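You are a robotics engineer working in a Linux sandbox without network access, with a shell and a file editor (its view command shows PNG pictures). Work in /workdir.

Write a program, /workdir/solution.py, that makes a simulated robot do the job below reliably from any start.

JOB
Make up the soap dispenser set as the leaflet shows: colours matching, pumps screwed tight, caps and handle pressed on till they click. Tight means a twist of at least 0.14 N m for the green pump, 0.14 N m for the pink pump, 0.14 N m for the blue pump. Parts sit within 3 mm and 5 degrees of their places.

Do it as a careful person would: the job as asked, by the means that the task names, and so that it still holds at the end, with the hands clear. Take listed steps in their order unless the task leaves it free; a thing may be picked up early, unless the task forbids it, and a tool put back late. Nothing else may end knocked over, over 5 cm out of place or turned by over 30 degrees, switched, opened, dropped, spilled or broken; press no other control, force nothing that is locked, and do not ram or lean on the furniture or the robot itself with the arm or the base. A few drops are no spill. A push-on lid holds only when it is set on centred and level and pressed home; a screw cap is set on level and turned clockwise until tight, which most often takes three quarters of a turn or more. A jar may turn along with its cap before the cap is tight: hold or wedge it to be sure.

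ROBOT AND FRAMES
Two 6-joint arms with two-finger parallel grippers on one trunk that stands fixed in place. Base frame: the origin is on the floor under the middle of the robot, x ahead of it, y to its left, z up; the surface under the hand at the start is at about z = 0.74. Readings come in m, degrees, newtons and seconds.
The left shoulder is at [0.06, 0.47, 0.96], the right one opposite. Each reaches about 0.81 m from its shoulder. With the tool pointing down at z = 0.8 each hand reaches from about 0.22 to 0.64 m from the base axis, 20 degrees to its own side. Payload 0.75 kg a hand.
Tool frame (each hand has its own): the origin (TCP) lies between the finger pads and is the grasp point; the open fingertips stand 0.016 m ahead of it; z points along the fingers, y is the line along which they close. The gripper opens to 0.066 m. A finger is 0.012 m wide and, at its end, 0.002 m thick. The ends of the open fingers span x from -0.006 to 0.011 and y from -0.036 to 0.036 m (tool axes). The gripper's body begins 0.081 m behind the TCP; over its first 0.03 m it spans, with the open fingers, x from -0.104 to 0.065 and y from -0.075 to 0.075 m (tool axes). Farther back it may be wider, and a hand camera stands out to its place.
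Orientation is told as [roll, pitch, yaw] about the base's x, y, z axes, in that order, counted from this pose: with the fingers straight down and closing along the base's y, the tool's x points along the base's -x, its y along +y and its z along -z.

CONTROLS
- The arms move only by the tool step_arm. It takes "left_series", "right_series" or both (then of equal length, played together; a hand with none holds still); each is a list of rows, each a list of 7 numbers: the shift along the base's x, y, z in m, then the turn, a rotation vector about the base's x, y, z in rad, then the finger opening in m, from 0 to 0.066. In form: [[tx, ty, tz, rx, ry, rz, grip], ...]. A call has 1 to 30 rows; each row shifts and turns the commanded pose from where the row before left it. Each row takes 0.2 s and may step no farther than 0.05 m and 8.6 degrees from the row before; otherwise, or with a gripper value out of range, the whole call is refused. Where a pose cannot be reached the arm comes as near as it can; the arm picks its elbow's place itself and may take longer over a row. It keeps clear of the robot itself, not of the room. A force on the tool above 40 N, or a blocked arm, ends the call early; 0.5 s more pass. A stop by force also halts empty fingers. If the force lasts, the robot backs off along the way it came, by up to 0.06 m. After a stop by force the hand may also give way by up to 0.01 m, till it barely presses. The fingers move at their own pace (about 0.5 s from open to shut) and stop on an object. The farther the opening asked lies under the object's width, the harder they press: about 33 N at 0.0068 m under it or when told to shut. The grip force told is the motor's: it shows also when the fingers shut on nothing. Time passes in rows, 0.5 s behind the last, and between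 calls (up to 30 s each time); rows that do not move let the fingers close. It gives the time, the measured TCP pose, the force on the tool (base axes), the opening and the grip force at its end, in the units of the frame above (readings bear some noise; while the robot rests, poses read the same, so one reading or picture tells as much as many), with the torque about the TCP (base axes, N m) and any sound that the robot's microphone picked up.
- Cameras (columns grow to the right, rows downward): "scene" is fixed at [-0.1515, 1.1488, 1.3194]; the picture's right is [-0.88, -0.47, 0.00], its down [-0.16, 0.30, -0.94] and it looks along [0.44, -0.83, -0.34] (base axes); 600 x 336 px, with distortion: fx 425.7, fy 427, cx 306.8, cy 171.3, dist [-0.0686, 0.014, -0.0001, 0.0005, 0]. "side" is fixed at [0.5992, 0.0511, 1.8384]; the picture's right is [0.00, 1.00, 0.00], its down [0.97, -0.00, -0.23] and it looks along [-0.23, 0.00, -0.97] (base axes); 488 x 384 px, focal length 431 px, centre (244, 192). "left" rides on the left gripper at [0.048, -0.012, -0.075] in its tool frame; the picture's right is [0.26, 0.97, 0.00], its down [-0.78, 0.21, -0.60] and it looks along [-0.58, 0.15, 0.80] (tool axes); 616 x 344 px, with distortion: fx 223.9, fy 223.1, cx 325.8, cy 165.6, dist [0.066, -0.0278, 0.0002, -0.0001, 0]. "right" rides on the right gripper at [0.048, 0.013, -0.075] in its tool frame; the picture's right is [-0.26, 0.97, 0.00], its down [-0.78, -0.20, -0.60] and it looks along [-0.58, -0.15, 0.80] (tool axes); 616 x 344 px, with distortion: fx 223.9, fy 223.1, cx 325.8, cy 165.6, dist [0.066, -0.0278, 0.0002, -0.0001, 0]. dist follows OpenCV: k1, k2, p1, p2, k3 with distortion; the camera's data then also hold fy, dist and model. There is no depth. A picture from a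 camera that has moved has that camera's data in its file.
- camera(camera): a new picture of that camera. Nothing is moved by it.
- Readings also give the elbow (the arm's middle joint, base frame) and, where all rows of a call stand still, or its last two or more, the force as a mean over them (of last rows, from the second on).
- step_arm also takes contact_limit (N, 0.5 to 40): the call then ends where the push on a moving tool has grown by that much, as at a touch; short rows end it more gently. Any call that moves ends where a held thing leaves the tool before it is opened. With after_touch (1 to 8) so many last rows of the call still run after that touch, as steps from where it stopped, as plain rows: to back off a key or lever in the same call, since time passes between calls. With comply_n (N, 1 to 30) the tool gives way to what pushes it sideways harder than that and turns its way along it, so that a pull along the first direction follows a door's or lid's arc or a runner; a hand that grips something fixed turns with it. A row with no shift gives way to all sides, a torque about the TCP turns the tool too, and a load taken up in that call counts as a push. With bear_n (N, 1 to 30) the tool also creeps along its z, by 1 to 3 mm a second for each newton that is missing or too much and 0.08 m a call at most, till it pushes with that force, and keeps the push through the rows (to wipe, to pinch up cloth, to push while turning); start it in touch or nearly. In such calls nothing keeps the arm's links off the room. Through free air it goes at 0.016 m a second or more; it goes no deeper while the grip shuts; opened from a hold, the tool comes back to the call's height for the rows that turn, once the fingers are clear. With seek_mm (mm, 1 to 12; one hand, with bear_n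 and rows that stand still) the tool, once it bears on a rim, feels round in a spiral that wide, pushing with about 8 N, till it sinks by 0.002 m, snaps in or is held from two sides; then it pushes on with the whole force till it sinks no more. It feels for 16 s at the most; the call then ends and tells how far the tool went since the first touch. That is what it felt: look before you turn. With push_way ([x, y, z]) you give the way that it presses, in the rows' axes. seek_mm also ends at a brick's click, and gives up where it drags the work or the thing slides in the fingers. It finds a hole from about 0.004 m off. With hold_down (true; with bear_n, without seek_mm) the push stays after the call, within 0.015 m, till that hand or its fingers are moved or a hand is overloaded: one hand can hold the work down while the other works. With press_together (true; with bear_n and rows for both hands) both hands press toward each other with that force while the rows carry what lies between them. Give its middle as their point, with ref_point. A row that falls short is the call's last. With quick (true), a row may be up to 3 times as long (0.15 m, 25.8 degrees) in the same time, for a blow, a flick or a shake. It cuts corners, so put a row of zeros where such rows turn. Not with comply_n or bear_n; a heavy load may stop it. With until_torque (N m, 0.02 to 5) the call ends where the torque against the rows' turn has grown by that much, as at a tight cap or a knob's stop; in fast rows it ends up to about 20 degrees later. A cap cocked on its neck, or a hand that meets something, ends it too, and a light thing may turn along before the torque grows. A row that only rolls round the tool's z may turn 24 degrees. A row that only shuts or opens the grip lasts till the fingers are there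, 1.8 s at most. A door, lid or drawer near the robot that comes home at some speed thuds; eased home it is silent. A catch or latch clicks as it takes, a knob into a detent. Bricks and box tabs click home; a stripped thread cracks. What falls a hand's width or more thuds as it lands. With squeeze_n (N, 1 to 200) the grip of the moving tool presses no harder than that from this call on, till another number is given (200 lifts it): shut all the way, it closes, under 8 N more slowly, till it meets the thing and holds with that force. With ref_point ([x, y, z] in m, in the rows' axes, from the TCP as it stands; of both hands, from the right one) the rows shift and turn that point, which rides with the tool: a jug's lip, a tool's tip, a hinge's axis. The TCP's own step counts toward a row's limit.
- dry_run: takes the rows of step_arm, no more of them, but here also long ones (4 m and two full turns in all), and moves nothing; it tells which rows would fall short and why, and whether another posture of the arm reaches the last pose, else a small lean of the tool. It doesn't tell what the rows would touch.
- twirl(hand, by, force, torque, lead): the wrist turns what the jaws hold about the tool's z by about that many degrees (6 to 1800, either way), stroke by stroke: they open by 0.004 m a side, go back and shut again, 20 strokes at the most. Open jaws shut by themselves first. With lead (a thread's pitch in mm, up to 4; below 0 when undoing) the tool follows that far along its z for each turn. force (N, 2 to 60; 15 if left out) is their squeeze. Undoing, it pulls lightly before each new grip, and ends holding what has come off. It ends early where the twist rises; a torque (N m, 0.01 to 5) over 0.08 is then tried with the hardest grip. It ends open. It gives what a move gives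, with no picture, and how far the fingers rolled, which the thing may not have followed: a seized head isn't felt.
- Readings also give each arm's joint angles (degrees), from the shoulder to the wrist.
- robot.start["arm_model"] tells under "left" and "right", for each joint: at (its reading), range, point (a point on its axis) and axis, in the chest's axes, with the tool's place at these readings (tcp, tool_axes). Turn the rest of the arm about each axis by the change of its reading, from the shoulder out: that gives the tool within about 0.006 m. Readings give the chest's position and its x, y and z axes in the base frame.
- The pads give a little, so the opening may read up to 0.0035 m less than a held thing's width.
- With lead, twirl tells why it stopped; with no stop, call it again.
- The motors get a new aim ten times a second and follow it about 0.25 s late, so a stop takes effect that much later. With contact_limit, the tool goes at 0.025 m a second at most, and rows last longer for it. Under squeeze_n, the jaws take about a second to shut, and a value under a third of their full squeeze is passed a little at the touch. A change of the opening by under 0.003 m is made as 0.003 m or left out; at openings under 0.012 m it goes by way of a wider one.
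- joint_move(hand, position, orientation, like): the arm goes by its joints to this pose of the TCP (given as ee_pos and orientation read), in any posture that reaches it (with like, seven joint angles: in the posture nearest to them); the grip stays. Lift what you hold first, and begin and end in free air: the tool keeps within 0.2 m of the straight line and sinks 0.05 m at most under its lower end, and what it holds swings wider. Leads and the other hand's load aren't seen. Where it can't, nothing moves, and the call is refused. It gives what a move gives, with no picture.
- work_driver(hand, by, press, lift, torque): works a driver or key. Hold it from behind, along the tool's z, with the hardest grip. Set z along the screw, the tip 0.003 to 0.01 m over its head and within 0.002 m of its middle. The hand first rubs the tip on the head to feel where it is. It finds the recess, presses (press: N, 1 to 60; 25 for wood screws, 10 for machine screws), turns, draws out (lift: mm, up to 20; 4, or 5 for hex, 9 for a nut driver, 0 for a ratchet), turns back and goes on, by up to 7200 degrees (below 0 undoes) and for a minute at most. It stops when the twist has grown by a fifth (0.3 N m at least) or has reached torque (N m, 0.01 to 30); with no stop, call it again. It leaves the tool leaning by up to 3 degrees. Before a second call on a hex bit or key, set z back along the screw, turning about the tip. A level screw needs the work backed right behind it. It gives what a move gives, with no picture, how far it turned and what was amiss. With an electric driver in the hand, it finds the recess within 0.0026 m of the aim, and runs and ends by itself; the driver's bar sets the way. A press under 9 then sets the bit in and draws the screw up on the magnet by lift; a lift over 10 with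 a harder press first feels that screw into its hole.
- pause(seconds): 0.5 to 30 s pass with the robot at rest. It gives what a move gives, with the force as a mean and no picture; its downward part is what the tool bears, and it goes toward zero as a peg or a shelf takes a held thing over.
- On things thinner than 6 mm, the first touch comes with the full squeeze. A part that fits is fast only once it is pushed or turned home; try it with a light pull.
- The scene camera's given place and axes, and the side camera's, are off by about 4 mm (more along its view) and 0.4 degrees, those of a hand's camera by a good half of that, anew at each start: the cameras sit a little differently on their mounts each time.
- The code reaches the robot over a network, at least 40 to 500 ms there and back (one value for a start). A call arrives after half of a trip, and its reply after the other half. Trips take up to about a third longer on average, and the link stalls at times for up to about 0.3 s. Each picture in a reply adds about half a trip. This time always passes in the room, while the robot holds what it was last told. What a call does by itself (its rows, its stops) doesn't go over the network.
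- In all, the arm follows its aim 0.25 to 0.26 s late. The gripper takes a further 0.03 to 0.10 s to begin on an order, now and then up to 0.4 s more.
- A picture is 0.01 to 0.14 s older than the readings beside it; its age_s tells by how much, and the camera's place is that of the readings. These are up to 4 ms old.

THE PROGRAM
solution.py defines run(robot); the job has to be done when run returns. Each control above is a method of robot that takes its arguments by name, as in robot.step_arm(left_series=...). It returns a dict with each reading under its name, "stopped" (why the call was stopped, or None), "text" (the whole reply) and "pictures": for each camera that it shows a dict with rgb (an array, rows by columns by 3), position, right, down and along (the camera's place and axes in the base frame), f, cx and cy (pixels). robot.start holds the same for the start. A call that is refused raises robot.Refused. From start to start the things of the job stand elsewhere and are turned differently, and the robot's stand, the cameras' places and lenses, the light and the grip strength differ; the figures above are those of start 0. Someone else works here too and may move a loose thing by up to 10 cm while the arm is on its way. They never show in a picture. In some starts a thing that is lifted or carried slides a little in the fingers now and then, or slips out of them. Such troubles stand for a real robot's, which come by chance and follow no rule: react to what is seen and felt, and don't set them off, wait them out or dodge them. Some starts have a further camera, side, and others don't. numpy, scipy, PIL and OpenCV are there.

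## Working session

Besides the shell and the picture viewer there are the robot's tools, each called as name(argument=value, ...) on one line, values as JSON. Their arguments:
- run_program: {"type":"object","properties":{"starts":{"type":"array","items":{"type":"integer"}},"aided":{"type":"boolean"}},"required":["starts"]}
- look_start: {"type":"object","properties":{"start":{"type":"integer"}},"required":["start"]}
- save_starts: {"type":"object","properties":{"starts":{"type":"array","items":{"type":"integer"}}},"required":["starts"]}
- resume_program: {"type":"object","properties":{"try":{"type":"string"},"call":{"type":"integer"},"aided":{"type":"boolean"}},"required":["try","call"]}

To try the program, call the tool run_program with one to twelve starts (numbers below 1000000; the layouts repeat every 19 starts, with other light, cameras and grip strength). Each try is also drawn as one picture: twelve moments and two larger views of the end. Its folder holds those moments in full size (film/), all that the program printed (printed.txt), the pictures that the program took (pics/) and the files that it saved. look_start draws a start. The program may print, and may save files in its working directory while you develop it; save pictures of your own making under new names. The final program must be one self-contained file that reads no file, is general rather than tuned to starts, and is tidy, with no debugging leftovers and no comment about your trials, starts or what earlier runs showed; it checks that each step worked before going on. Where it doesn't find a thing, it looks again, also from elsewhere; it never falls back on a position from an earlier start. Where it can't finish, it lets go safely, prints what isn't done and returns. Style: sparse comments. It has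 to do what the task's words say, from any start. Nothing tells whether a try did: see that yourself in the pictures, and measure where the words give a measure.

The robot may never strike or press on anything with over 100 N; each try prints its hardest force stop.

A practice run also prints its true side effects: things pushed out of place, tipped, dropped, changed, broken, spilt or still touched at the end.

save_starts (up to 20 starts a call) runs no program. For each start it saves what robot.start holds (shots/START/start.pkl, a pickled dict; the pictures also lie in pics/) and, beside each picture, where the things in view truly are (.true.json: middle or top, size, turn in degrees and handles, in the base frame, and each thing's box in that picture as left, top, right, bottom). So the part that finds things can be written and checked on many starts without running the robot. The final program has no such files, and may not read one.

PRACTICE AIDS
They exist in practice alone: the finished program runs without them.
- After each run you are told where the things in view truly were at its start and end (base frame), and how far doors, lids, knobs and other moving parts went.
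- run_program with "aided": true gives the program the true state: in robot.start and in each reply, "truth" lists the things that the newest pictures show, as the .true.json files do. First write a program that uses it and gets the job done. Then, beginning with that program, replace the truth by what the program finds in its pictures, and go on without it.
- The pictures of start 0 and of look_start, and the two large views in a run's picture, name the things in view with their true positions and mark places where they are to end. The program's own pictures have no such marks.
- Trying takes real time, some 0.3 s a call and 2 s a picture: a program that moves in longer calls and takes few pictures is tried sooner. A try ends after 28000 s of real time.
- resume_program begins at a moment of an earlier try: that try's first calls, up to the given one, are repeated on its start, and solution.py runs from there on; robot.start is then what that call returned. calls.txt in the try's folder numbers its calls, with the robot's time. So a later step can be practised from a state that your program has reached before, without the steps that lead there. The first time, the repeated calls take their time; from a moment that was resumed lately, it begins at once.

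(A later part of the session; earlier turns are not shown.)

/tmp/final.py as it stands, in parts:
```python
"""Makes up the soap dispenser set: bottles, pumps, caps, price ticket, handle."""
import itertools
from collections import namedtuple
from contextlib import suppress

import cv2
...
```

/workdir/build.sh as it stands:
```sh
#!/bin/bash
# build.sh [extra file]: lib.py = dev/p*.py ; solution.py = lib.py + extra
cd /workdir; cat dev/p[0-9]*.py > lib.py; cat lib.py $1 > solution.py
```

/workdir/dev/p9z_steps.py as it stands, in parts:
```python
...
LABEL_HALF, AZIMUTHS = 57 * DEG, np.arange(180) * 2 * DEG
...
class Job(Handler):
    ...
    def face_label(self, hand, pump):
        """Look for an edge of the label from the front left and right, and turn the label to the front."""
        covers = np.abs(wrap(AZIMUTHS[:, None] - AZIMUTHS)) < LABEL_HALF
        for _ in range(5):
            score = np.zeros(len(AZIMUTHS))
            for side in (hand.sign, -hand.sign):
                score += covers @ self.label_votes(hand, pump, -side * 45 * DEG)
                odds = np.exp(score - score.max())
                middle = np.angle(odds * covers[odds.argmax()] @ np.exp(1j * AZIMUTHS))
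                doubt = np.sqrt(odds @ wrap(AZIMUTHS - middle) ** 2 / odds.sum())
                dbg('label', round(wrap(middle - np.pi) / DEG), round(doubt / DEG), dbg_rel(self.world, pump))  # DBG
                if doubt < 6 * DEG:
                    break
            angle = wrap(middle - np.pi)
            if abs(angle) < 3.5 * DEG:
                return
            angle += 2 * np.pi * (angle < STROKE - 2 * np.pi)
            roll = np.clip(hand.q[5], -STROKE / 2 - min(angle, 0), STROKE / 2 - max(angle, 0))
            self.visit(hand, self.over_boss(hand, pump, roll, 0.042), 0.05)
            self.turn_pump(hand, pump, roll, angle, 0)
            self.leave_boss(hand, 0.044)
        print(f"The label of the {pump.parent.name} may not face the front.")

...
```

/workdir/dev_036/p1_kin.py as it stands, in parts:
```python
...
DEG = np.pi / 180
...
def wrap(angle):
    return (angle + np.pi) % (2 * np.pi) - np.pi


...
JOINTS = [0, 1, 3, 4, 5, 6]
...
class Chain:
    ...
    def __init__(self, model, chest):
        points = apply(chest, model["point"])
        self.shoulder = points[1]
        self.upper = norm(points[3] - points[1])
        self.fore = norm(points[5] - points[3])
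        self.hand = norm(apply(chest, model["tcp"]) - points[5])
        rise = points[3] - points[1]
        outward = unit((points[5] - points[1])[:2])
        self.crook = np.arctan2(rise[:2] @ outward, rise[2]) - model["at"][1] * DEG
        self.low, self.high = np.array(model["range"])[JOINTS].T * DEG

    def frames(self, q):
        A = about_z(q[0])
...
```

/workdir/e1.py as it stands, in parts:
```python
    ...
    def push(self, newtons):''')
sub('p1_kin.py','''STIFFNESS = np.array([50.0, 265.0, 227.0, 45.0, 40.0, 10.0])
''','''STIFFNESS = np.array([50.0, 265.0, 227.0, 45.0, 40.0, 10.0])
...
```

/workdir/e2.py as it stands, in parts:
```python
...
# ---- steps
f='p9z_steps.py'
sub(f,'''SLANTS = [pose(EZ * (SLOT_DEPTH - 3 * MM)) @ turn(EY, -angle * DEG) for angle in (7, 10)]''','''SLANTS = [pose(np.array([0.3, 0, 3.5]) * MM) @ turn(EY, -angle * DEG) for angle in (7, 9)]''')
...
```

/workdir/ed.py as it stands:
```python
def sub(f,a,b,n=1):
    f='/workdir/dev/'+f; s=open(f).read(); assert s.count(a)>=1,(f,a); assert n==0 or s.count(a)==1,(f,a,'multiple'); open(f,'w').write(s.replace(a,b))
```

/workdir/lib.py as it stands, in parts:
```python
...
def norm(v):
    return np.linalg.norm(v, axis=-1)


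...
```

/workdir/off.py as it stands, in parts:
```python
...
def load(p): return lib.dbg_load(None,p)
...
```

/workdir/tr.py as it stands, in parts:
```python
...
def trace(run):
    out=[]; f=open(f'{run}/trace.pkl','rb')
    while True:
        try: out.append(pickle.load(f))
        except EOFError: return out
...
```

resume_program(try="036_start92", call=569, aided=true)

```text
start 92: the program ran to its end; ended at 1226 s after 12 calls; force stops 0; side effects: pump bow is still touched; picture: runs/037_start92/film.png
truly, at the start (base frame, m): green bottle middle [0.365, 0.125, 0.802], turned 150.0 degrees; pink bottle middle [0.391, 0.289, 0.802], turned 155.0 degrees; blue bottle middle [0.262, 0.321, 0.802], turned 102.0 degrees; price ticket middle [0.46, -0.05, 0.77], turned -90.0 degrees; green pump middle [0.42, -0.27, 0.823], turned -90.0 degrees; green cap middle [0.498, -0.421, 0.767], turned -94.0 degrees; pink pump middle [0.42, -0.345, 0.823], turned -90.0 degrees; pink cap middle [0.474, -0.32, 0.767], turned 86.0 degrees; blue pump middle [0.42, -0.42, 0.823], turned -90.0 degrees; blue cap middle [0.384, -0.165, 0.767], turned -91.0 degrees; carrying handle middle [0.455, 0.2, 0.843], turned -90.0 degrees; bottle carrier middle [0.304, -0.07, 0.766], turned -90.0 degrees; pump board middle [0.385, -0.07, 0.788], turned -90.0 degrees; leaflet middle [0.697, -0.083, 0.873], turned -90.0 degrees
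truly, at the end (base frame, m): green bottle middle [0.31, -0.013, 0.808], turned -93.0 degrees; pink bottle middle [0.311, -0.071, 0.808], turned -90.0 degrees; blue bottle middle [0.311, -0.128, 0.808], turned -90.0 degrees; price ticket middle [0.273, -0.07, 0.776], turned -90.0 degrees; green pump middle [0.31, -0.013, 0.834], turned 73.0 degrees; green cap middle [0.31, -0.013, 0.884], turned -25.0 degrees; pink pump middle [0.311, -0.071, 0.834], turned 86.0 degrees; pink cap middle [0.311, -0.071, 0.884], turned -44.0 degrees; blue pump middle [0.311, -0.128, 0.834], turned 167.0 degrees; blue cap middle [0.311, -0.128, 0.884], turned 133.0 degrees; carrying handle middle [0.455, 0.2, 0.872], turned -90.0 degrees; bottle carrier middle [0.305, -0.07, 0.766], turned -90.0 degrees; pump board middle [0.385, -0.07, 0.788], turned -90.0 degrees; leaflet middle [0.697, -0.083, 0.873], turned -90.0 degrees; orange plug middle [0.596, 0.546, 0.747], turned -90.0 degrees; orange lead middle [0.49, 0.574, 0.743]
0.9345 -2.0 0.0165 29.0 [455, 200, 844] 0
0.9391 -4.0 0.0165 28.6 [455, 200, 848] 0
0.9446 -4.2 0.0167 28.5 [455, 200, 844] 0
0.9485 -4.3 0.0165 29.0 [455, 200, 847] 0
0.9518 -4.3 0.0165 29.3 [454, 200, 851] 0
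0.9559 -5.9 0.0165 28.9 [454, 200, 855] 0
0.9606 -4.0 0.0165 28.9 [455, 200, 860] 0
0.9641 -4.5 0.0165 29.6 [454, 201, 863] 0
0.9675 -4.8 0.0165 28.7 [454, 201, 866] 1
0.9723 -4.6 0.0165 28.8 [455, 200, 871] 0
0.9726 -3.2 0.0165 29.1 [455, 200, 872] 0
0.973 -3.6 0.0165 29.7 [455, 200, 872] 0
```

```bash
cd /workdir && cat > t55.py <<'E'
import pickle,sys,numpy as np
for run in sys.argv[1:]:
    f=open(run+'/trace.pkl','rb'); hold={}; out=[]
    while 1:
        try: n,name,a,r=pickle.load(f)
        except EOFError: break
        if name!='step_arm': continue
        s='left' if 'left_series' in a else 'right'; p=np.array(r[s+'_ee_pos']); tr={t['name']:np.array(t['centre']) for t in r.get('truth') or [] if t['name'].split()[-1] in('bottle','pump','cap','ticket','handle')}
        w=r[s+'_width']*1000; shut=a[s+'_series'][-1][6]==0
        if not shut: hold.pop(s,None); continue
        if s not in hold:
            kind='ticket' if w<5 else 'handle' if w<20 else None if w<31.5 else 'pump' if 37<w<42 else ('bottle','cap')
            c=[k for k in tr if kind and k.split()[-1] in kind]
            k=min(c,key=lambda k:np.linalg.norm((tr[k]-p)[:2])) if c else None
            hold[s]=[k,k and tr[k]-p,0,0]; continue
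        k,rel,i,F=hold[s]
        if k in tr:
            d=(tr[k]-p-rel)[2]*1000; F=max(F,r[s+'_wrist_force'][2])
            if d<-(2.0 if i!=1 else 5) and F<5: out.append(f"{k.split()[-1]}@{n}#{i}:{d:.0f}")
            hold[s]=[k,tr[k]-p,i+1,F]
    if out: print(run[5:],*out)
E
python3 t55.py runs/028_* runs/03[026]_*
```

```text
028_start39 bottle@23#0:-43 handle@492#1:-6
028_start44 handle@50#2:-5 handle@506#1:-7 handle@507#2:-75
028_start47 handle@49#2:-38 ticket@500#1:-6 handle@531#2:-81 handle@532#3:-15
028_start48 cap@395#3:-2 ticket@472#1:-9
028_start50 pump@176#0:-2 ticket@490#1:-7
028_start51 cap@382#1:-10
028_start53 ticket@437#1:-7 ticket@452#10:-3 ticket@821#2:-2
028_start55 pump@202#1:-16
030_start46 bottle@24#1:-59
030_start57 ticket@477#1:-7
030_start59 ticket@488#1:-8
030_start60 ticket@465#1:-7
030_start61 cap@416#1:-6 ticket@503#1:-7
030_start62 bottle@73#2:-9 handle@485#2:-5
030_start64 bottle@22#0:-35 bottle@58#2:-4 ticket@470#1:-6
030_start68 ticket@469#1:-7
030_start71 cap@468#1:-6
030_start74 bottle@73#0:-40 bottle@86#1:-6
032_start122 bottle@24#1:-60
032_start63 handle@50#2:-6 handle@523#1:-30 handle@524#2:-48
032_start78 ticket@441#1:-6
032_start79 ticket@474#1:-6
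032_start80 cap@410#1:-6 ticket@500#1:-8
032_start81 bottle@83#2:-2 handle@527#2:-4
032_start83 bottle@71#2:-3 ticket@495#1:-7
032_start85 handle@44#2:-38
032_start86 ticket@446#1:-8 handle@483#3:-3
032_start87 ticket@465#1:-6
032_start88 ticket@439#1:-7
032_start89 cap@371#1:-10
036_start104 handle@45#2:-37 ticket@464#1:-7 handle@497#1:-67 handle@498#2:-3
036_start119 bottle@74#1:-5 bottle@75#2:-2 ticket@490#1:-5 handle@529#4:-3
036_start90 ticket@474#1:-5
036_start91 ticket@448#1:-8
036_start92 pump@210#0:-4 pump@222#6:-5 handle@570#0:-37
036_start93 ticket@544#1:-9 handle@572#0:-11 handle@591#13:-16
036_start94 ticket@494#1:-5
036_start95 ticket@460#1:-7
036_start96 bottle@55#1:-5
036_start97 bottle@22#0:-41 ticket@452#1:-7
036_start98 ticket@505#1:-7
036_start99 ticket@495#1:-9
```

```bash
cd /workdir && cat > e3.py <<'E'
from ed import sub
sub('p1_kin.py','''        self.low, self.high = np.array(model["range"])[JOINTS].T * DEG
''','''        self.low, self.high = np.array(model["range"])[JOINTS].T * DEG
        self.high[2] = min(self.high[2], 161 * DEG)  # folded farther, the arm meets the trunk
''')
sub('p9z_steps.py','''        for _ in range(5):
            score = np.zeros(len(AZIMUTHS))''','''        for tolerance in (2, 2, 2.3, 2.6, 3, 3.5):
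            score = np.zeros(len(AZIMUTHS))''')
sub('p9z_steps.py','''                doubt = np.sqrt(odds @ wrap(AZIMUTHS - middle) ** 2 / odds.sum())
''','''                angle, doubt = wrap(middle - np.pi), np.sqrt(odds @ wrap(AZIMUTHS - middle) ** 2 / odds.sum())
''')
sub('p9z_steps.py','''                if doubt < 6 * DEG:
                    break
            angle = wrap(middle - np.pi)
            if abs(angle) < 3.5 * DEG:''','''                if doubt < 6 * DEG < abs(angle):
                    break
            if abs(angle) < tolerance * DEG:''')
E
python3 e3.py; ./build.sh; cat ksall.sh
```

```text
#!/bin/bash
cd /workdir; ./build.sh; export OMP_NUM_THREADS=1 OPENBLAS_NUM_THREADS=1
timeout 560 python3 ks.py 0 1 2 3 4 5 6 7 8 9 > /tmp/a.txt 2>&1 &
timeout 560 python3 ks.py 10 11 12 13 14 15 16 17 18 > /tmp/b.txt 2>&1; wait; cat /tmp/a.txt /tmp/b.txt | sed 's/np.float64//g'
```

```bash
cd /workdir && ./ksall.sh | cut -c1-130 | head -40
```

```text
0 [0.36 0.08] b:3l0 b:3l0 b:5l0 p:66r38 p:48r22 p:33r12 c:51r38 c:29r22 c:37r5 t:30l15 h:6l0 | calls 379 rows 3332 pics 55 cpu 34 
1 [ 0.36 -0.07] b:29l22 b:27l22 b:44l30 p:28r12 p:15r0 p:15r0 c:10r5 c:1r0 c:3r0 t:29r15 h:41l24 | calls 377 rows 3318 pics 55 cpu
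2 [ 0.31 -0.02] b:4l0 b:9l5 b:24l12 p:30r12 p:15r0 p:15r0 c:13r5 c:6r5 c:1r0 t:28l15 h:18l8 | calls 380 rows 3613 pics 55 cpu 65 
3 [ 0.31 -0.07] b:40l12 b:21l12 b:36l30 p:17r0 p:15r0 p:16r0 c:3r0 c:1r0 c:4r0 t:29r15 h:33l24 | calls 377 rows 3422 pics 55 cpu 4
4 [0.31 0.08] b:33l22 b:3l0 b:3l0 p:60r30 p:42r22 p:27r5 c:62r30 c:27r22 c:9r5 t:29l15 h:5l0 | calls 379 rows 3360 pics 55 cpu 33 
5 [ 0.31 -0.12] b:3r0 b:41l30 b:56l38 p:14r0 p:15r0 p:15r0 c:28r22 c:1r0 c:0r0 t:29r15 h:45l32 | calls 377 rows 3463 pics 55 cpu 6
6 [ 0.41 -0.12] b:31l22 b:51l45x4 b:79l52 p:24r5 p:15r0 p:15r0 c:15r5 c:3r0 c:3r0 t:32r15 h:146l90 | calls 397 rows 3562 pics 59 c
7 [ 0.41 -0.07] b:22l12 b:73l45 b:57l38 p:34r12 p:20r5 p:15r0 c:14r12 c:8r0 c:5r0 t:38r15 h:54l32 | calls 377 rows 3428 pics 55 cp
8 [0.36 0.03] b:240l75 b:21l12 b:16l12 p:50r30 p:36r12 p:22r5 c:38r30 c:17r12 c:4r0 t:29l15 h:13l0 | calls 378 rows 3396 pics 55 c
9 [ 0.41 -0.02] b:8l5 b:28l22x4 b:36l22 p:46r22 p:32r12 p:20r0 c:28r22 c:72r38 c:1r0 t:86l30 h:131l90 | calls 399 rows 3695 pics 5
10 [ 0.31 -0.02] b:3l0 b:8l5 b:23l12 p:31r12 p:16r0 p:15r0 c:13r12 c:1r0 c:0r0 t:28l15 h:18l8 | calls 379 rows 3446 pics 55 cpu 66
11 [ 0.31 -0.02] b:3l0 b:8l5 b:23l12 p:32r12 p:17r0 p:15r0 c:16r5 c:1r0 c:9r0 t:28r15 h:18l8 | calls 378 rows 3431 pics 55 cpu 67 
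12 [ 0.41 -0.02] b:8l5 b:22l12 b:36l22 p:47r22 p:33r12 p:20r0 c:27r22 c:14r12 c:33r5 t:88r33 h:38l24 | calls 378 rows 3486 pics 55
13 [0.31 0.08] b:5l0 b:3l0 b:10l0 p:58r30 p:41r22 p:26r5 c:46r30 c:29r12 c:8r5 t:29l15 h:5l0 | calls 379 rows 3390 pics 55 cpu 36 
14 [0.36 0.03] b:4l0 b:4l0 b:24l5 p:50r30 p:36r12 p:22r5 c:35r30 c:20r12 c:4r0 t:29l15 h:12l0 | calls 379 rows 3496 pics 55 cpu 49
15 [ 0.31 -0.07] b:8l0 b:42l22 b:38l30 p:17r0 p:15r0 p:16r0 c:1r0 c:1r0 c:1r0 t:29r15 h:34l24 | calls 378 rows 3537 pics 55 cpu 76
16 [ 0.31 -0.07] b:6l0 b:20l12 b:37l22 p:17r0 p:15r0 p:16r0 c:0r0 c:20r12 c:8r0 t:29r15 h:32l16 | calls 377 rows 3498 pics 55 cpu 
17 [0.41 0.08] b:3l0 b:4l0 b:12l5 p:74r45 p:56r30 p:41r22 c:63r45 c:87r30 c:23r22 t:30l15 h:10l0 | calls 379 rows 3279 pics 55 cpu
18 [0.36 0.03] b:25l12 b:3l0 b:16l12 p:49r30 p:35r12 p:21r0 c:36r22 c:35r12 c:5r0 t:29l15 h:13l0 | calls 378 rows 3346 pics 55 cpu
```

```bash
cd /workdir && cat dev/p5_view.py
```

```text
# ---------------------------------------------------------------- pictures

STUFFS = ["none", "board", "hole", "white", "grey", "steel", "wood", "ticket", "green", "pink", "blue"]
STUFF = {name: index for index, name in enumerate(STUFFS)}
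BOARD_TINT = np.array([0.88, 1.0, 1.05])
# hue, its tolerance (degrees) and the least saturation, with the board taken as neutral
HUES = {"wood": [(32, 20, 0.3)], "ticket": [(25, 45, 0.6), (51, 11, 0.55)], "green": [(135, 40, 0.25)],
        "pink": [(342, 22, 0.22)], "blue": [(217, 28, 0.3)]}


class View:
    """One picture, with a soft mask for each colour."""

    def __init__(self, picture, tint=BOARD_TINT):
        axes = np.array([picture["right"], picture["down"], picture["along"]], float).T
        u, _, v = np.linalg.svd(axes)
        self.told = pose(picture["position"], u @ v)
        self.focal = np.array([picture["f"], picture.get("fy", picture["f"])])
        self.centre = np.array([picture["cx"], picture["cy"]])
        self.dist = np.array(picture.get("dist", np.zeros(5)), float)
        self.raw = cv2.GaussianBlur(np.asarray(picture["rgb"], np.float32), (0, 0), 0.6)
        self.size = np.array(self.raw.shape[1::-1])
        self.widest = 1.1 * np.sum((np.maximum(self.centre, self.size - self.centre) / self.focal) ** 2)
        self.clear = np.zeros(self.raw.shape[:2], np.float32)
        self.clear[2:-2, 2:-2] = 1
        self.depth = 2 * cv2.erode(self.clear, None)
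        self.balance(tint)

    def balance(self, tint):
        rgb = self.raw / np.float32(tint / tint[1])
        self.rgb, self.light = rgb, rgb.mean(2)
        self.hue, saturation, value = cv2.split(cv2.cvtColor(cv2.GaussianBlur(rgb, (0, 0), 0.6), cv2.COLOR_RGB2HSV))
        self.saturation = saturation * value / (value + 6)
        self.masks = {name: np.mean([self.mask(*hue) for hue in hues], 0) for name, hues in HUES.items()}

    def mask(self, middle, tolerance, least):
        off = np.abs((self.hue - middle + 180) % 360 - 180)
        return np.clip((tolerance - off) / 8 + 0.5, 0, 1) * np.clip((self.saturation - least) / 0.12 + 0.5, 0, 1)

    def neutral_tint(self):
        grey = (self.saturation < 0.22) & (self.light > 0.6 * np.median(self.light[self.clear > 0])) & (self.clear > 0)
        return np.median(self.raw[grey] / self.raw[grey][:, 1:2], 0) if grey.sum() > 3000 else BOARD_TINT

    def blank(self, image, camera, points, rim=4, value=0.0):
        """Fill the image where the convex body with these corners appears."""
        if ((points - camera[:3, 3]) @ camera[:3, 2]).max() > 0.02:
            hull = cv2.convexHull(np.int32(np.round(self.project(camera, points))))
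            cv2.fillConvexPoly(image, hull, value)
            cv2.polylines(image, [hull], True, value, rim)

    def hide(self, camera, bodies):
        """Note where, and from what distance on, convex bodies block the sight."""
        for points in sorted(bodies, key=lambda points: -norm(points - camera[:3, 3]).min()):
            self.blank(self.clear, camera, points)
            self.blank(self.depth, camera, points, 6, norm(points - camera[:3, 3]).min() - 0.02)

    def project(self, camera, points):
        local = (np.asarray(points) - camera[:3, 3]) @ camera[:3, :3]
        depth = np.maximum(local[..., 2], 1e-4)
        x, y = local[..., 0] / depth, local[..., 1] / depth
        r2 = x * x + y * y
        k1, k2, p1, p2, _ = self.dist
        near = np.minimum(r2, self.widest)
        scale = 1 + k1 * near + k2 * near ** 2
        inside = r2 < self.widest
        flat = np.stack([x * scale + inside * (2 * p1 * x * y + p2 * (r2 + 2 * x * x)),
                         y * scale + inside * (2 * p2 * x * y + p1 * (r2 + 2 * y * y))], -1)
        return np.clip(flat * self.focal + self.centre, -9000, 9000)

    def rays(self, camera, pixels):
        K = np.array([[self.focal[0], 0, self.centre[0]], [0, self.focal[1], self.centre[1]], [0, 0, 1]])
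        flat = cv2.undistortPoints(np.asarray(pixels, float).reshape(-1, 1, 2), K, self.dist).reshape(-1, 2)
        return unit(np.c_[flat, np.ones(len(flat))]) @ camera[:3, :3].T


def sample(image, pixels):
    flat = np.float32(pixels).reshape(-1, 2)
    grid = np.zeros((len(flat) // 1024 + 1, 1024, 2), np.float32)
    grid.reshape(-1, 2)[:len(flat)] = flat
    values = cv2.remap(image, grid, None, cv2.INTER_LINEAR).reshape(-1, *image.shape[2:])
    return values[:len(flat)].reshape(np.shape(pixels)[:-1] + image.shape[2:])


def cast(placed, eye, rays):
    """Index and distance of the first solid on each ray; placed lists (owner, solid, pose)."""
    first, depth = np.full(len(rays), -1), np.full(len(rays), np.inf)
    for index, (_, solid, T) in enumerate(placed):
        to_middle = T[:3, 3] - eye
        outside = to_middle @ to_middle - solid.reach ** 2
        near = np.flatnonzero(rays @ to_middle > np.sqrt(outside)) if outside > 0 else np.arange(len(rays))
        if len(near):
            t = solid.hit(-to_middle @ T[:3, :3], rays[near] @ T[:3, :3])
            closer = t < depth[near]
            first[near[closer]], depth[near[closer]] = index, t[closer]
    return first, depth


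class Edges:
    """Sample points on the visible outlines, with the stuff expected on either side."""

    def __init__(self, view, camera, placed, spacing=4.0):
        eye, focal = camera[:3, 3], view.focal[0]
        points, normals, solids = [np.zeros((0, 3))], [np.zeros((0, 3))], [np.zeros(0, int)]
        for index, (_, solid, T) in enumerate(placed):
            to_middle = T[:3, 3] - eye
            if solid.traced and to_middle @ camera[:3, 2] > 0.45 * norm(to_middle) - solid.reach:
                step = spacing * max(norm(to_middle), 0.08) / focal * (2 if solid.stuff == "board" else 1)
                p, t = solid.outline(-to_middle @ T[:3, :3], step)
                p = apply(T, p)
                n = unit(np.cross(t @ T[:3, :3].T, p - eye))
                points.append(p)
                normals.append(n * np.sign(-n @ to_middle)[:, None])
                solids.append(np.full(len(p), index))
        self.point, self.normal, self.solid = np.vstack(points), np.vstack(normals), np.hstack(solids)
        self.keep(sample(view.depth, view.project(camera, self.point)) > norm(self.point - eye))
        reach = norm(self.point - eye)
        rays = (self.point - eye) / reach[:, None]
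        offsets = np.array([-1.8, -0.15, 0.15, 2.5]) / focal
        first, depth = cast(placed, eye, (rays + offsets[:, None, None] * self.normal).reshape(-1, 3))
        first, depth = first.reshape(4, -1), depth.reshape(4, -1)
        stuffs = np.array([STUFF[solid.stuff] for _, solid, _ in placed] + [0])
        self.inner, self.outer = stuffs[self.solid], stuffs[first[2]]
        self.keep((stuffs[first[0]] == self.inner) & (stuffs[first[1]] == self.inner)
                  & (np.abs(depth[1] - reach) < 8 * MM) & (depth[2] > reach - 2 * MM)
                  & (self.outer != self.inner) & (stuffs[first[3]] == self.outer))

    def keep(self, which):
        for name, values in vars(self).items():
            setattr(self, name, values[which])

    def measure(self, view, camera, span):
        """Find each edge within span pixels; shift is the angle from the model to it along the normal."""
        eye = camera[:3, 3]
        reach = norm(self.point - eye)[:, None]
        pixel = view.project(camera, self.point)
        across = view.project(camera, self.point + 1e-3 * reach * self.normal) - pixel
        along = unit(view.project(camera, self.point + 1e-3 * np.cross(self.normal, self.point - eye)) - pixel)
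        self.per_pixel = 1e-3 / np.maximum(norm(across), 1e-6)
        span = np.broadcast_to(span, len(pixel))
        half = int(2 * np.max(span, initial=1)) + 6
        steps = np.arange(-half, half + 1) / 2
        line = pixel[:, None] + steps[:, None] * unit(across)[:, None]
        band = line + np.array([-1.2, 0, 1.2])[:, None, None, None] * along[:, None]
        inside, outside = slice(0, -8), slice(8, None)
        rgb = sample(view.rgb, band).mean(0)
        level = (rgb[:, inside] + rgb[:, outside]).mean(2) / 2 + 8
        change = rgb[:, 6:-2] - rgb[:, 2:-6]
        lighter = change.mean(2)
        hole = self.inner == STUFF["hole"]
        slope = np.where(hole[:, None], lighter, norm(change - 0.6 * lighter[..., None]))
        fits = np.ones_like(slope)
        plain = self.inner < STUFF["wood"]
        for name in HUES:
            for sign, rows in ((1, self.inner == STUFF[name]), (-1, plain & (self.outer == STUFF[name]))):
                if name == "wood" and sign < 0:
                    rows = rows | (self.inner == STUFF["board"])
                if rows.any():
                    mask = sample(view.masks[name], band[:, rows]).mean(0)
                    fits[rows] = np.where(hole[rows, None], mask[:, outside], sign * (mask[:, inside] - mask[:, outside]))
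        clear = sample(view.depth, line) > reach
        strength = slope / level
        # A steel rod has no colour of its own, so its edge counts only together with the one across it.
        rod = self.inner == STUFF["steel"]
        twin = sample(view.rgb, band[:, rod] - (across * ROD / reach)[rod, None]).mean(0)
        twin = twin[:, 6:-2] - twin[:, 2:-6]
        twin = norm(twin - 0.6 * twin.mean(2, keepdims=True)) / level[rod]
        strength[rod] = np.minimum(np.sqrt(strength[rod] * twin), 2 * twin)
        peak = np.zeros_like(slope, bool)
        peak[:, 1:-1] = (slope[:, 1:-1] >= slope[:, :-2]) & (slope[:, 1:-1] > slope[:, 2:])
        steps = steps[4:-4]
        usable = peak & clear[:, inside] & clear[:, outside] & (fits > 0.3) & (strength > 0.07)
        usable &= np.abs(steps) <= span[:, None]
        score = usable * np.abs(strength) * fits * np.exp(-(steps / span[:, None]) ** 2)
        best = np.clip(score.argmax(1), 1, len(steps) - 2)
        rows = np.arange(len(best))
        a, b, c = (slope[rows, best + k] for k in (-1, 0, 1))
        self.found = score[rows, best] > 0
        self.shift = self.found * (steps[best] + 0.25 * (a - c) / np.minimum(a - 2 * b + c, -1e-6)) * self.per_pixel


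def fit_mount(view, nominal, width, guess):
    """The camera's place on its gripper, from the fingers' edges in the picture, and how well they fit."""
    points, tangents, middles = [], [], []
    for side in (1, -1):
        for a, b, shares in FINGER_EDGES:
            a, b, middle = ((np.array(p) * MM + EY * width / 2) * (1, side, 1) for p in (a, b, (2, 6, -7)))
            points += [a + share * (b - a) for share in shares]
            tangents += [b - a] * len(shares)
            middles += [middle] * len(shares)
    points, offset, prior = np.array(points), np.r_[guess, 0, 0, 0], np.diag(spread(2.3, 0.23) ** -2.0)
    rows, ground = np.arange(len(points)), 0.7 * np.median(view.light[:view.size[1] // 3])
    for span in (25, 20, 12, 8, 5, 3, 3):
        camera = nudge(nominal, offset)
        pixel = view.project(camera, points)
        along = unit(view.project(camera, points + 1e-3 * np.array(tangents)) - pixel)
        across = along[:, ::-1] * (1, -1)
        across *= np.sign(((pixel - view.project(camera, middles)) * across).sum(1))[:, None]
        steps = np.arange(-2 * span - 3, 2 * span + 4) / 2
        line = pixel[:, None] + steps[:, None] * across[:, None]
        light = np.mean([sample(view.light, line + k * along[:, None]) for k in (-1.5, 0, 1.5)], 0)
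        rise = light[:, 4:] - light[:, :-4]
        contrast = (np.minimum(light[:, 4:], ground) - light[:, :-4]) / ground * (light[:, :-4] > 1)
        best = np.clip(contrast.argmax(1), 1, rise.shape[1] - 2)
        for _ in range(3):
            best = np.minimum(best + (rise[rows, best + 1] > rise[rows, best]), rise.shape[1] - 2)
        a, b, c = (rise[rows, best + k] for k in (-1, 0, 1))
        miss = steps[best + 2] + np.clip(0.25 * (a - c) / np.minimum(a - 2 * b + c, -1e-6), -0.5, 0.5)
        weight = (contrast[rows, best] > 0.15) / (1 + (4 * miss / span) ** 2) ** 2
        J = np.array([((view.project(nudge(nominal, offset + e * 1e-5), points) - pixel) * across).sum(1) * 1e5
                      for e in np.eye(6)])
        offset += np.linalg.solve(J * weight @ J.T + prior, J @ (weight * miss) - prior @ offset)
    return nudge(nominal, offset), weight @ contrast[rows, best]
```

```bash
cd /workdir && python3 - <<'E'
from ed import sub
sub('p1_kin.py','''"""Makes up the soap dispenser set: bottles, pumps, caps, price ticket, handle."""''','''"""Makes up the soap dispenser set: bottles, pumps, caps, price ticket, handle.

The outlines of the parts are fitted to the hand cameras' pictures, which gives both where
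the parts are and how far the arms are from their readings.
"""''')
E
python3 final.py; cp solution.py final_038.py; cp -r dev dev_038; du -sh runs; df -h . | tail -1
```

```text
2078 lines; longest 136 ; suspicious: []
32G	runs
/dev/vda        252G   34G   48G  42% /
```

run_program(starts=[200,201,202,203,204,205,206,207,208,209,210,211])

```text
start 200: the program ran to its end; ended at 1198 s after 186 calls; force stops 0; side effects: none; picture: runs/038_start200/film.png
truly, at the start (base frame, m): green bottle middle [0.337, 0.257, 0.802], turned -52.0 degrees; pink bottle middle [0.413, 0.068, 0.802], turned 91.0 degrees; blue bottle middle [0.355, 0.378, 0.802], turned 33.0 degrees; price ticket middle [0.46, 0.0, 0.77], turned -90.0 degrees; green pump middle [0.42, -0.22, 0.823], turned -90.0 degrees; green cap middle [0.262, -0.191, 0.767], turned -164.0 degrees; pink pump middle [0.42, -0.295, 0.823], turned -90.0 degrees; pink cap middle [0.267, -0.39, 0.767], turned 82.0 degrees; blue pump middle [0.42, -0.37, 0.823], turned -90.0 degrees; blue cap middle [0.524, -0.231, 0.767], turned -89.0 degrees; carrying handle middle [0.455, 0.25, 0.843], turned -90.0 degrees; bottle carrier middle [0.304, -0.02, 0.766], turned -90.0 degrees; pump board middle [0.385, -0.02, 0.788], turned -90.0 degrees
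truly, at the end (base frame, m): green bottle middle [0.375, 0.27, 0.802], turned -55.0 degrees; pink bottle middle [0.442, 0.077, 0.802], turned 88.0 degrees; blue bottle middle [0.399, 0.39, 0.802], turned 30.0 degrees; price ticket middle [0.487, 0.007, 0.77], turned -93.0 degrees; green pump middle [0.434, -0.211, 0.823], turned -93.0 degrees; green cap middle [0.278, -0.173, 0.767], turned -167.0 degrees; pink pump middle [0.43, -0.286, 0.823], turned -93.0 degrees; pink cap middle [0.273, -0.372, 0.767], turned 79.0 degrees; blue pump middle [0.427, -0.36, 0.823], turned -93.0 degrees; blue cap middle [0.538, -0.227, 0.767], turned -92.0 degrees; carrying handle middle [0.494, 0.257, 0.843], turned -93.0 degrees; orange lead middle [0.49, 0.624, 0.743]
Stopped: the handle was not found. Not done: green bottle, pink bottle, blue bottle, green pump, pink pump, blue pump, green cap, pink cap, blue cap, ticket, handle.

start 201: the program ran to its end; ended at 1161 s after 520 calls; force stops 0; side effects: none; picture: runs/038_start201/film.png
truly, at the start (base frame, m): green bottle middle [0.392, 0.088, 0.802], turned -22.0 degrees; pink bottle middle [0.332, 0.403, 0.802], turned 72.0 degrees; blue bottle middle [0.388, 0.268, 0.802], turned 49.0 degrees; price ticket middle [0.46, 0.0, 0.77], turned -90.0 degrees; green pump middle [0.42, -0.22, 0.823], turned -90.0 degrees; green cap middle [0.403, -0.083, 0.767], turned -157.0 degrees; pink pump middle [0.42, -0.295, 0.823], turned -90.0 degrees; pink cap middle [0.348, -0.464, 0.767], turned -32.0 degrees; blue pump middle [0.42, -0.37, 0.823], turned -90.0 degrees; blue cap middle [0.482, -0.282, 0.767], turned -130.0 degrees; carrying handle middle [0.455, 0.25, 0.843], turned -90.0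 degrees; bottle carrier middle [0.304, -0.02, 0.766], turned -90.0 degrees; pump board middle [0.385, -0.02, 0.788], turned -90.0 degrees; leaflet middle [0.701, -0.092, 0.873], turned -93.0 degrees
truly, at the end (base frame, m): green bottle middle [0.307, 0.04, 0.808], turned -89.0 degrees; pink bottle middle [0.307, -0.018, 0.808], turned -92.0 degrees; blue bottle middle [0.305, -0.076, 0.808], turned -89.0 degrees; price ticket middle [0.268, -0.017, 0.776], turned -91.0 degrees; green pump middle [0.307, 0.04, 0.834], turned -128.0 degrees; green cap middle [0.307, 0.04, 0.884], turned -136.0 degrees; pink pump middle [0.307, -0.018, 0.834], turned -178.0 degrees; pink cap middle [0.307, -0.018, 0.884], turned 29.0 degrees; blue pump middle [0.305, -0.076, 0.834], turned -137.0 degrees; blue cap middle [0.305, -0.076, 0.884], turned -45.0 degrees; carrying handle middle [0.306, -0.018, 0.85], turned -91.0 degrees; orange lead middle [0.49, 0.624, 0.743]
The set is made up.

start 202: the program ran to its end; ended at 1303 s after 534 calls; force stops 0; side effects: none; picture: runs/038_start202/film.png
truly, at the start (base frame, m): green bottle middle [0.356, 0.359, 0.802], turned 105.0 degrees; pink bottle middle [0.362, 0.189, 0.802], turned -135.0 degrees; blue bottle middle [0.446, 0.362, 0.802], turned 137.0 degrees; price ticket middle [0.56, 0.0, 0.77], turned -90.0 degrees; green pump middle [0.52, -0.22, 0.823], turned -90.0 degrees; green cap middle [0.384, -0.196, 0.767], turned -41.0 degrees; pink pump middle [0.52, -0.295, 0.823], turned -90.0 degrees; pink cap middle [0.445, -0.461, 0.767], turned 95.0 degrees; blue pump middle [0.52, -0.37, 0.823], turned -90.0 degrees; blue cap middle [0.612, -0.217, 0.767], turned -166.0 degrees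; carrying handle middle [0.555, 0.25, 0.843], turned -90.0 degrees; bottle carrier middle [0.404, -0.02, 0.766], turned -90.0 degrees; pump board middle [0.485, -0.02, 0.788], turned -90.0 degrees
truly, at the end (base frame, m): green bottle middle [0.407, 0.039, 0.808], turned -93.0 degrees; pink bottle middle [0.408, -0.019, 0.808], turned -90.0 degrees; blue bottle middle [0.406, -0.076, 0.808], turned -92.0 degrees; price ticket middle [0.369, -0.018, 0.776], turned -91.0 degrees; green pump middle [0.407, 0.039, 0.834], turned 145.0 degrees; green cap middle [0.407, 0.039, 0.884], turned -32.0 degrees; pink pump middle [0.408, -0.019, 0.834], turned 0.0 degrees; pink cap middle [0.408, -0.019, 0.884], turned 149.0 degrees; blue pump middle [0.406, -0.076, 0.834], turned 115.0 degrees; blue cap middle [0.406, -0.076, 0.884], turned -129.0 degrees; carrying handle middle [0.407, -0.019, 0.85], turned -91.0 degrees
The set is made up.

start 203: the program ran to its end; ended at 1308 s after 548 calls; force stops 0; side effects: none; picture: runs/038_start203/film.png
truly, at the start (base frame, m): green bottle middle [0.399, 0.299, 0.802], turned -12.0 degrees; pink bottle middle [0.379, 0.489, 0.802], turned 145.0 degrees; blue bottle middle [0.523, 0.333, 0.802], turned -160.0 degrees; price ticket middle [0.46, 0.1, 0.77], turned -90.0 degrees; green pump middle [0.42, -0.12, 0.823], turned -90.0 degrees; green cap middle [0.359, -0.293, 0.767], turned -130.0 degrees; pink pump middle [0.42, -0.195, 0.823], turned -90.0 degrees; pink cap middle [0.253, -0.343, 0.767], turned -81.0 degrees; blue pump middle [0.42, -0.27, 0.823], turned -90.0 degrees; blue cap middle [0.521, -0.25, 0.767], turned -82.0 degrees; carrying handle middle [0.455, 0.35, 0.843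], turned -90.0 degrees; bottle carrier middle [0.304, 0.08, 0.766], turned -90.0 degrees; pump board middle [0.385, 0.08, 0.788], turned -90.0 degrees; leaflet middle [0.688, 0.014, 0.873], turned -87.0 degrees
truly, at the end (base frame, m): green bottle middle [0.305, 0.137, 0.808], turned -91.0 degrees; pink bottle middle [0.306, 0.079, 0.808], turned -97.0 degrees; blue bottle middle [0.305, 0.021, 0.808], turned -91.0 degrees; price ticket middle [0.267, 0.08, 0.776], turned -91.0 degrees; green pump middle [0.305, 0.137, 0.834], turned -154.0 degrees; green cap middle [0.305, 0.137, 0.884], turned -30.0 degrees; pink pump middle [0.306, 0.079, 0.834], turned 103.0 degrees; pink cap middle [0.306, 0.079, 0.884], turned -27.0 degrees; blue pump middle [0.305, 0.021, 0.834], turned -96.0 degrees; blue cap middle [0.305, 0.021, 0.884], turned -62.0 degrees; carrying handle middle [0.305, 0.079, 0.85], turned -91.0 degrees
The set is made up.

start 204: the program ran to its end; ended at 1386 s after 584 calls; force stops 0; side effects: none; picture: runs/038_start204/film.png
truly, at the start (base frame, m): green bottle middle [0.312, 0.231, 0.802], turned -34.0 degrees; pink bottle middle [0.338, 0.446, 0.802], turned -81.0 degrees; blue bottle middle [0.565, 0.336, 0.802], turned 53.0 degrees; price ticket middle [0.51, 0.05, 0.77], turned -90.0 degrees; green pump middle [0.47, -0.17, 0.823], turned -90.0 degrees; green cap middle [0.516, -0.043, 0.767], turned -116.0 degrees; pink pump middle [0.47, -0.245, 0.823], turned -90.0 degrees; pink cap middle [0.443, -0.403, 0.767], turned 124.0 degrees; blue pump middle [0.47, -0.32, 0.823], turned -90.0 degrees; blue cap middle [0.549, -0.369, 0.767], turned -92.0 degrees; carrying handle middle [0.505,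 0.3, 0.843], turned -90.0 degrees; bottle carrier middle [0.354, 0.03, 0.766], turned -90.0 degrees; pump board middle [0.435, 0.03, 0.788], turned -90.0 degrees
truly, at the end (base frame, m): green bottle middle [0.36, 0.087, 0.808], turned -92.0 degrees; pink bottle middle [0.358, 0.03, 0.808], turned -91.0 degrees; blue bottle middle [0.358, -0.029, 0.808], turned -91.0 degrees; price ticket middle [0.321, 0.031, 0.776], turned -91.0 degrees; green pump middle [0.36, 0.087, 0.834], turned -179.0 degrees; green cap middle [0.36, 0.087, 0.884], turned -58.0 degrees; pink pump middle [0.358, 0.03, 0.834], turned -12.0 degrees; pink cap middle [0.358, 0.03, 0.884], turned -180.0 degrees; blue pump middle [0.358, -0.029, 0.834], turned 80.0 degrees; blue cap middle [0.358, -0.029, 0.884], turned -59.0 degrees; carrying handle middle [0.359, 0.03, 0.85], turned -91.0 degrees
The set is made up.

start 205: the program ran to its end; ended at 1265 s after 561 calls; force stops 0; side effects: none; picture: runs/038_start205/film.png
truly, at the start (base frame, m): green bottle middle [0.388, 0.254, 0.802], turned 30.0 degrees; pink bottle middle [0.536, 0.025, 0.802], turned -27.0 degrees; blue bottle middle [0.291, 0.163, 0.802], turned 75.0 degrees; price ticket middle [0.46, -0.05, 0.77], turned -90.0 degrees; green pump middle [0.42, -0.27, 0.823], turned -90.0 degrees; green cap middle [0.522, -0.319, 0.767], turned 161.0 degrees; pink pump middle [0.42, -0.345, 0.823], turned -90.0 degrees; pink cap middle [0.406, -0.156, 0.767], turned 103.0 degrees; blue pump middle [0.42, -0.42, 0.823], turned -90.0 degrees; blue cap middle [0.502, -0.444, 0.767], turned 72.0 degrees; carrying handle middle [0.455, 0.2, 0.843], turned -90.0 degrees; bottle carrier middle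 [0.304, -0.07, 0.766], turned -90.0 degrees; pump board middle [0.385, -0.07, 0.788], turned -90.0 degrees
truly, at the end (base frame, m): green bottle middle [0.309, -0.01, 0.808], turned -94.0 degrees; pink bottle middle [0.306, -0.067, 0.808], turned -93.0 degrees; blue bottle middle [0.304, -0.126, 0.808], turned -92.0 degrees; price ticket middle [0.268, -0.066, 0.776], turned -92.0 degrees; green pump middle [0.309, -0.01, 0.834], turned -139.0 degrees; green cap middle [0.309, -0.01, 0.884], turned -132.0 degrees; pink pump middle [0.306, -0.067, 0.834], turned -96.0 degrees; pink cap middle [0.306, -0.067, 0.884], turned 111.0 degrees; blue pump middle [0.304, -0.126, 0.834], turned 163.0 degrees; blue cap middle [0.304, -0.126, 0.884], turned 132.0 degrees; carrying handle middle [0.307, -0.067, 0.85], turned -92.0 degrees; orange lead middle [0.49, 0.574, 0.743]
The set is made up.

start 206: the program ran to its end; ended at 1277 s after 566 calls; force stops 0; side effects: none; picture: runs/038_start206/film.png
truly, at the start (base frame, m): green bottle middle [0.365, 0.125, 0.802], turned 150.0 degrees; pink bottle middle [0.391, 0.289, 0.802], turned 155.0 degrees; blue bottle middle [0.262, 0.321, 0.802], turned 102.0 degrees; price ticket middle [0.46, -0.05, 0.77], turned -90.0 degrees; green pump middle [0.42, -0.27, 0.823], turned -90.0 degrees; green cap middle [0.498, -0.421, 0.767], turned -94.0 degrees; pink pump middle [0.42, -0.345, 0.823], turned -90.0 degrees; pink cap middle [0.474, -0.32, 0.767], turned 86.0 degrees; blue pump middle [0.42, -0.42, 0.823], turned -90.0 degrees; blue cap middle [0.384, -0.165, 0.767], turned -91.0 degrees; carrying handle middle [0.455, 0.2, 0.843], turned -90.0 degrees; bottle carrier middle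 [0.304, -0.07, 0.766], turned -90.0 degrees; pump board middle [0.385, -0.07, 0.788], turned -90.0 degrees
truly, at the end (base frame, m): green bottle middle [0.312, -0.014, 0.808], turned -96.0 degrees; pink bottle middle [0.309, -0.072, 0.808], turned -92.0 degrees; blue bottle middle [0.309, -0.13, 0.808], turned -90.0 degrees; price ticket middle [0.272, -0.071, 0.776], turned -91.0 degrees; green pump middle [0.312, -0.014, 0.834], turned 69.0 degrees; green cap middle [0.312, -0.014, 0.884], turned -26.0 degrees; pink pump middle [0.309, -0.072, 0.834], turned 84.0 degrees; pink cap middle [0.309, -0.072, 0.884], turned -46.0 degrees; blue pump middle [0.309, -0.13, 0.834], turned 152.0 degrees; blue cap middle [0.309, -0.13, 0.884], turned 132.0 degrees; carrying handle middle [0.31, -0.072, 0.85], turned -91.0 degrees; orange lead middle [0.49, 0.574, 0.743]
The set is made up.

start 207: the program ran to its end; ended at 1028 s after 418 calls; force stops 0; side effects: none; picture: runs/038_start207/film.png
truly, at the start (base frame, m): green bottle middle [0.486, 0.362, 0.802], turned -86.0 degrees; pink bottle middle [0.494, 0.264, 0.802], turned -97.0 degrees; blue bottle middle [0.41, 0.249, 0.802], turned -6.0 degrees; price ticket middle [0.56, 0.1, 0.77], turned -90.0 degrees; green pump middle [0.52, -0.12, 0.823], turned -90.0 degrees; green cap middle [0.346, -0.326, 0.767], turned 176.0 degrees; pink pump middle [0.52, -0.195, 0.823], turned -90.0 degrees; pink cap middle [0.635, -0.166, 0.767], turned -29.0 degrees; blue pump middle [0.52, -0.27, 0.823], turned -90.0 degrees; blue cap middle [0.442, -0.18, 0.767], turned -114.0 degrees; carrying handle middle [0.555, 0.35, 0.843], turned -90.0 degrees; bottle carrier middle [0.404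, 0.08, 0.766], turned -90.0 degrees; pump board middle [0.485, 0.08, 0.788], turned -90.0 degrees
truly, at the end (base frame, m): green bottle middle [0.408, 0.141, 0.808], turned -93.0 degrees; pink bottle middle [0.407, 0.083, 0.808], turned -90.0 degrees; blue bottle middle [0.408, 0.024, 0.808], turned -90.0 degrees; price ticket middle [0.56, 0.1, 0.77], turned -90.0 degrees; green pump middle [0.408, 0.141, 0.834], turned -22.0 degrees; green cap middle [0.408, 0.141, 0.884], turned 21.0 degrees; pink pump middle [0.407, 0.083, 0.834], turned -8.0 degrees; pink cap middle [0.551, -0.128, 0.767], turned -16.0 degrees; blue pump middle [0.408, 0.024, 0.834], turned -113.0 degrees; blue cap middle [0.442, -0.18, 0.767], turned -114.0 degrees; carrying handle middle [0.555, 0.35, 0.843], turned -90.0 degrees
Stopped: no hand can bring the pink cap to its place. Not done: pink cap, blue cap, ticket, handle.

start 208: the program ran to its end; ended at 1319 s after 560 calls; force stops 0; side effects: none; picture: runs/038_start208/film.png
truly, at the start (base frame, m): green bottle middle [0.569, 0.139, 0.802], turned 40.0 degrees; pink bottle middle [0.343, 0.33, 0.802], turned 47.0 degrees; blue bottle middle [0.332, 0.416, 0.802], turned 50.0 degrees; price ticket middle [0.51, 0.05, 0.77], turned -90.0 degrees; green pump middle [0.47, -0.17, 0.823], turned -90.0 degrees; green cap middle [0.416, -0.403, 0.767], turned 37.0 degrees; pink pump middle [0.47, -0.245, 0.823], turned -90.0 degrees; pink cap middle [0.543, -0.097, 0.767], turned 158.0 degrees; blue pump middle [0.47, -0.32, 0.823], turned -90.0 degrees; blue cap middle [0.433, -0.087, 0.767], turned -35.0 degrees; carrying handle middle [0.505, 0.3, 0.843], turned -90.0 degrees; bottle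 carrier middle [0.354, 0.03, 0.766], turned -90.0 degrees; pump board middle [0.435, 0.03, 0.788], turned -90.0 degrees
truly, at the end (base frame, m): green bottle middle [0.359, 0.088, 0.808], turned -92.0 degrees; pink bottle middle [0.356, 0.03, 0.808], turned -92.0 degrees; blue bottle middle [0.353, -0.028, 0.808], turned -92.0 degrees; price ticket middle [0.318, 0.032, 0.776], turned -93.0 degrees; green pump middle [0.359, 0.088, 0.834], turned -164.0 degrees; green cap middle [0.359, 0.088, 0.884], turned 64.0 degrees; pink pump middle [0.356, 0.03, 0.834], turned -170.0 degrees; pink cap middle [0.356, 0.03, 0.884], turned -143.0 degrees; blue pump middle [0.353, -0.028, 0.834], turned -150.0 degrees; blue cap middle [0.353, -0.028, 0.884], turned -53.0 degrees; carrying handle middle [0.356, 0.031, 0.85], turned -93.0 degrees
The set is made up.

start 209: the program ran to its end; ended at 1272 s after 580 calls; force stops 0; side effects: none; picture: runs/038_start209/film.png
truly, at the start (base frame, m): green bottle middle [0.32, 0.263, 0.802], turned -115.0 degrees; pink bottle middle [0.45, 0.435, 0.802], turned 109.0 degrees; blue bottle middle [0.443, 0.292, 0.802], turned 110.0 degrees; price ticket middle [0.51, 0.1, 0.77], turned -90.0 degrees; green pump middle [0.47, -0.12, 0.823], turned -90.0 degrees; green cap middle [0.533, -0.325, 0.767], turned -88.0 degrees; pink pump middle [0.47, -0.195, 0.823], turned -90.0 degrees; pink cap middle [0.365, -0.062, 0.767], turned 178.0 degrees; blue pump middle [0.47, -0.27, 0.823], turned -90.0 degrees; blue cap middle [0.535, -0.109, 0.767], turned 144.0 degrees; carrying handle middle [0.505, 0.35, 0.843], turned -90.0 degrees; bottle carrier middle [0.354, 0.08, 0.766], turned -90.0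 degrees; pump board middle [0.435, 0.08, 0.788], turned -90.0 degrees
truly, at the end (base frame, m): green bottle middle [0.36, 0.139, 0.808], turned -90.0 degrees; pink bottle middle [0.358, 0.08, 0.808], turned -90.0 degrees; blue bottle middle [0.358, 0.022, 0.808], turned -90.0 degrees; price ticket middle [0.32, 0.082, 0.776], turned -91.0 degrees; green pump middle [0.36, 0.139, 0.834], turned -18.0 degrees; green cap middle [0.36, 0.139, 0.884], turned -139.0 degrees; pink pump middle [0.358, 0.08, 0.834], turned 164.0 degrees; pink cap middle [0.358, 0.08, 0.884], turned -160.0 degrees; blue pump middle [0.358, 0.022, 0.834], turned 144.0 degrees; blue cap middle [0.358, 0.022, 0.884], turned -158.0 degrees; carrying handle middle [0.358, 0.081, 0.85], turned -91.0 degrees
The set is made up.

start 210: the program ran to its end; ended at 1255 s after 587 calls; force stops 0; side effects: none; picture: runs/038_start210/film.png
truly, at the start (base frame, m): green bottle middle [0.492, 0.031, 0.802], turned 68.0 degrees; pink bottle middle [0.32, 0.145, 0.802], turned 23.0 degrees; blue bottle middle [0.435, 0.323, 0.802], turned 153.0 degrees; price ticket middle [0.51, -0.05, 0.77], turned -90.0 degrees; green pump middle [0.47, -0.27, 0.823], turned -90.0 degrees; green cap middle [0.301, -0.262, 0.767], turned 100.0 degrees; pink pump middle [0.47, -0.345, 0.823], turned -90.0 degrees; pink cap middle [0.378, -0.448, 0.767], turned 143.0 degrees; blue pump middle [0.47, -0.42, 0.823], turned -90.0 degrees; blue cap middle [0.572, -0.27, 0.767], turned -100.0 degrees; carrying handle middle [0.505, 0.2, 0.843], turned -90.0 degrees; bottle carrier middle [0.354, -0.07, 0.766], turned -90.0 degrees; pump board middle [0.435, -0.07, 0.788], turned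 -90.0 degrees
truly, at the end (base frame, m): green bottle middle [0.364, -0.011, 0.808], turned -94.0 degrees; pink bottle middle [0.363, -0.069, 0.808], turned -90.0 degrees; blue bottle middle [0.361, -0.127, 0.808], turned -91.0 degrees; price ticket middle [0.325, -0.068, 0.776], turned -92.0 degrees; green pump middle [0.364, -0.011, 0.834], turned 168.0 degrees; green cap middle [0.364, -0.011, 0.884], turned 113.0 degrees; pink pump middle [0.363, -0.069, 0.834], turned -143.0 degrees; pink cap middle [0.363, -0.069, 0.884], turned -155.0 degrees; blue pump middle [0.361, -0.127, 0.834], turned 27.0 degrees; blue cap middle [0.361, -0.127, 0.884], turned -57.0 degrees; carrying handle middle [0.363, -0.068, 0.85], turned -92.0 degrees; orange lead middle [0.54, 0.574, 0.743]
The set is made up.

start 211: the program ran to its end; ended at 1232 s after 570 calls; force stops 0; side effects: none; picture: runs/038_start211/film.png
truly, at the start (base frame, m): green bottle middle [0.346, 0.172, 0.802], turned 30.0 degrees; pink bottle middle [0.539, 0.214, 0.802], turned -51.0 degrees; blue bottle middle [0.439, 0.083, 0.802], turned -61.0 degrees; price ticket middle [0.46, 0.0, 0.77], turned -90.0 degrees; green pump middle [0.42, -0.22, 0.823], turned -90.0 degrees; green cap middle [0.31, -0.363, 0.767], turned 85.0 degrees; pink pump middle [0.42, -0.295, 0.823], turned -90.0 degrees; pink cap middle [0.513, -0.121, 0.767], turned -81.0 degrees; blue pump middle [0.42, -0.37, 0.823], turned -90.0 degrees; blue cap middle [0.499, -0.252, 0.767], turned -84.0 degrees; carrying handle middle [0.455, 0.25, 0.843], turned -90.0 degrees; bottle carrier middle [0.304, -0.02, 0.766], turned -90.0 degrees; pump board middle [0.385, -0.02, 0.788], turned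 -90.0 degrees; leaflet middle [0.704, -0.007, 0.873], turned -90.0 degrees
truly, at the end (base frame, m): green bottle middle [0.309, 0.042, 0.808], turned -88.0 degrees; pink bottle middle [0.308, -0.016, 0.808], turned -93.0 degrees; blue bottle middle [0.307, -0.075, 0.808], turned -93.0 degrees; price ticket middle [0.269, -0.015, 0.776], turned -91.0 degrees; green pump middle [0.309, 0.042, 0.834], turned -163.0 degrees; green cap middle [0.309, 0.042, 0.884], turned 131.0 degrees; pink pump middle [0.308, -0.016, 0.834], turned -66.0 degrees; pink cap middle [0.308, -0.016, 0.884], turned -50.0 degrees; blue pump middle [0.307, -0.075, 0.834], turned -77.0 degrees; blue cap middle [0.307, -0.075, 0.884], turned -40.0 degrees; carrying handle middle [0.307, -0.016, 0.85], turned -91.0 degrees; orange lead middle [0.49, 0.624, 0.743]
The set is made up.
```

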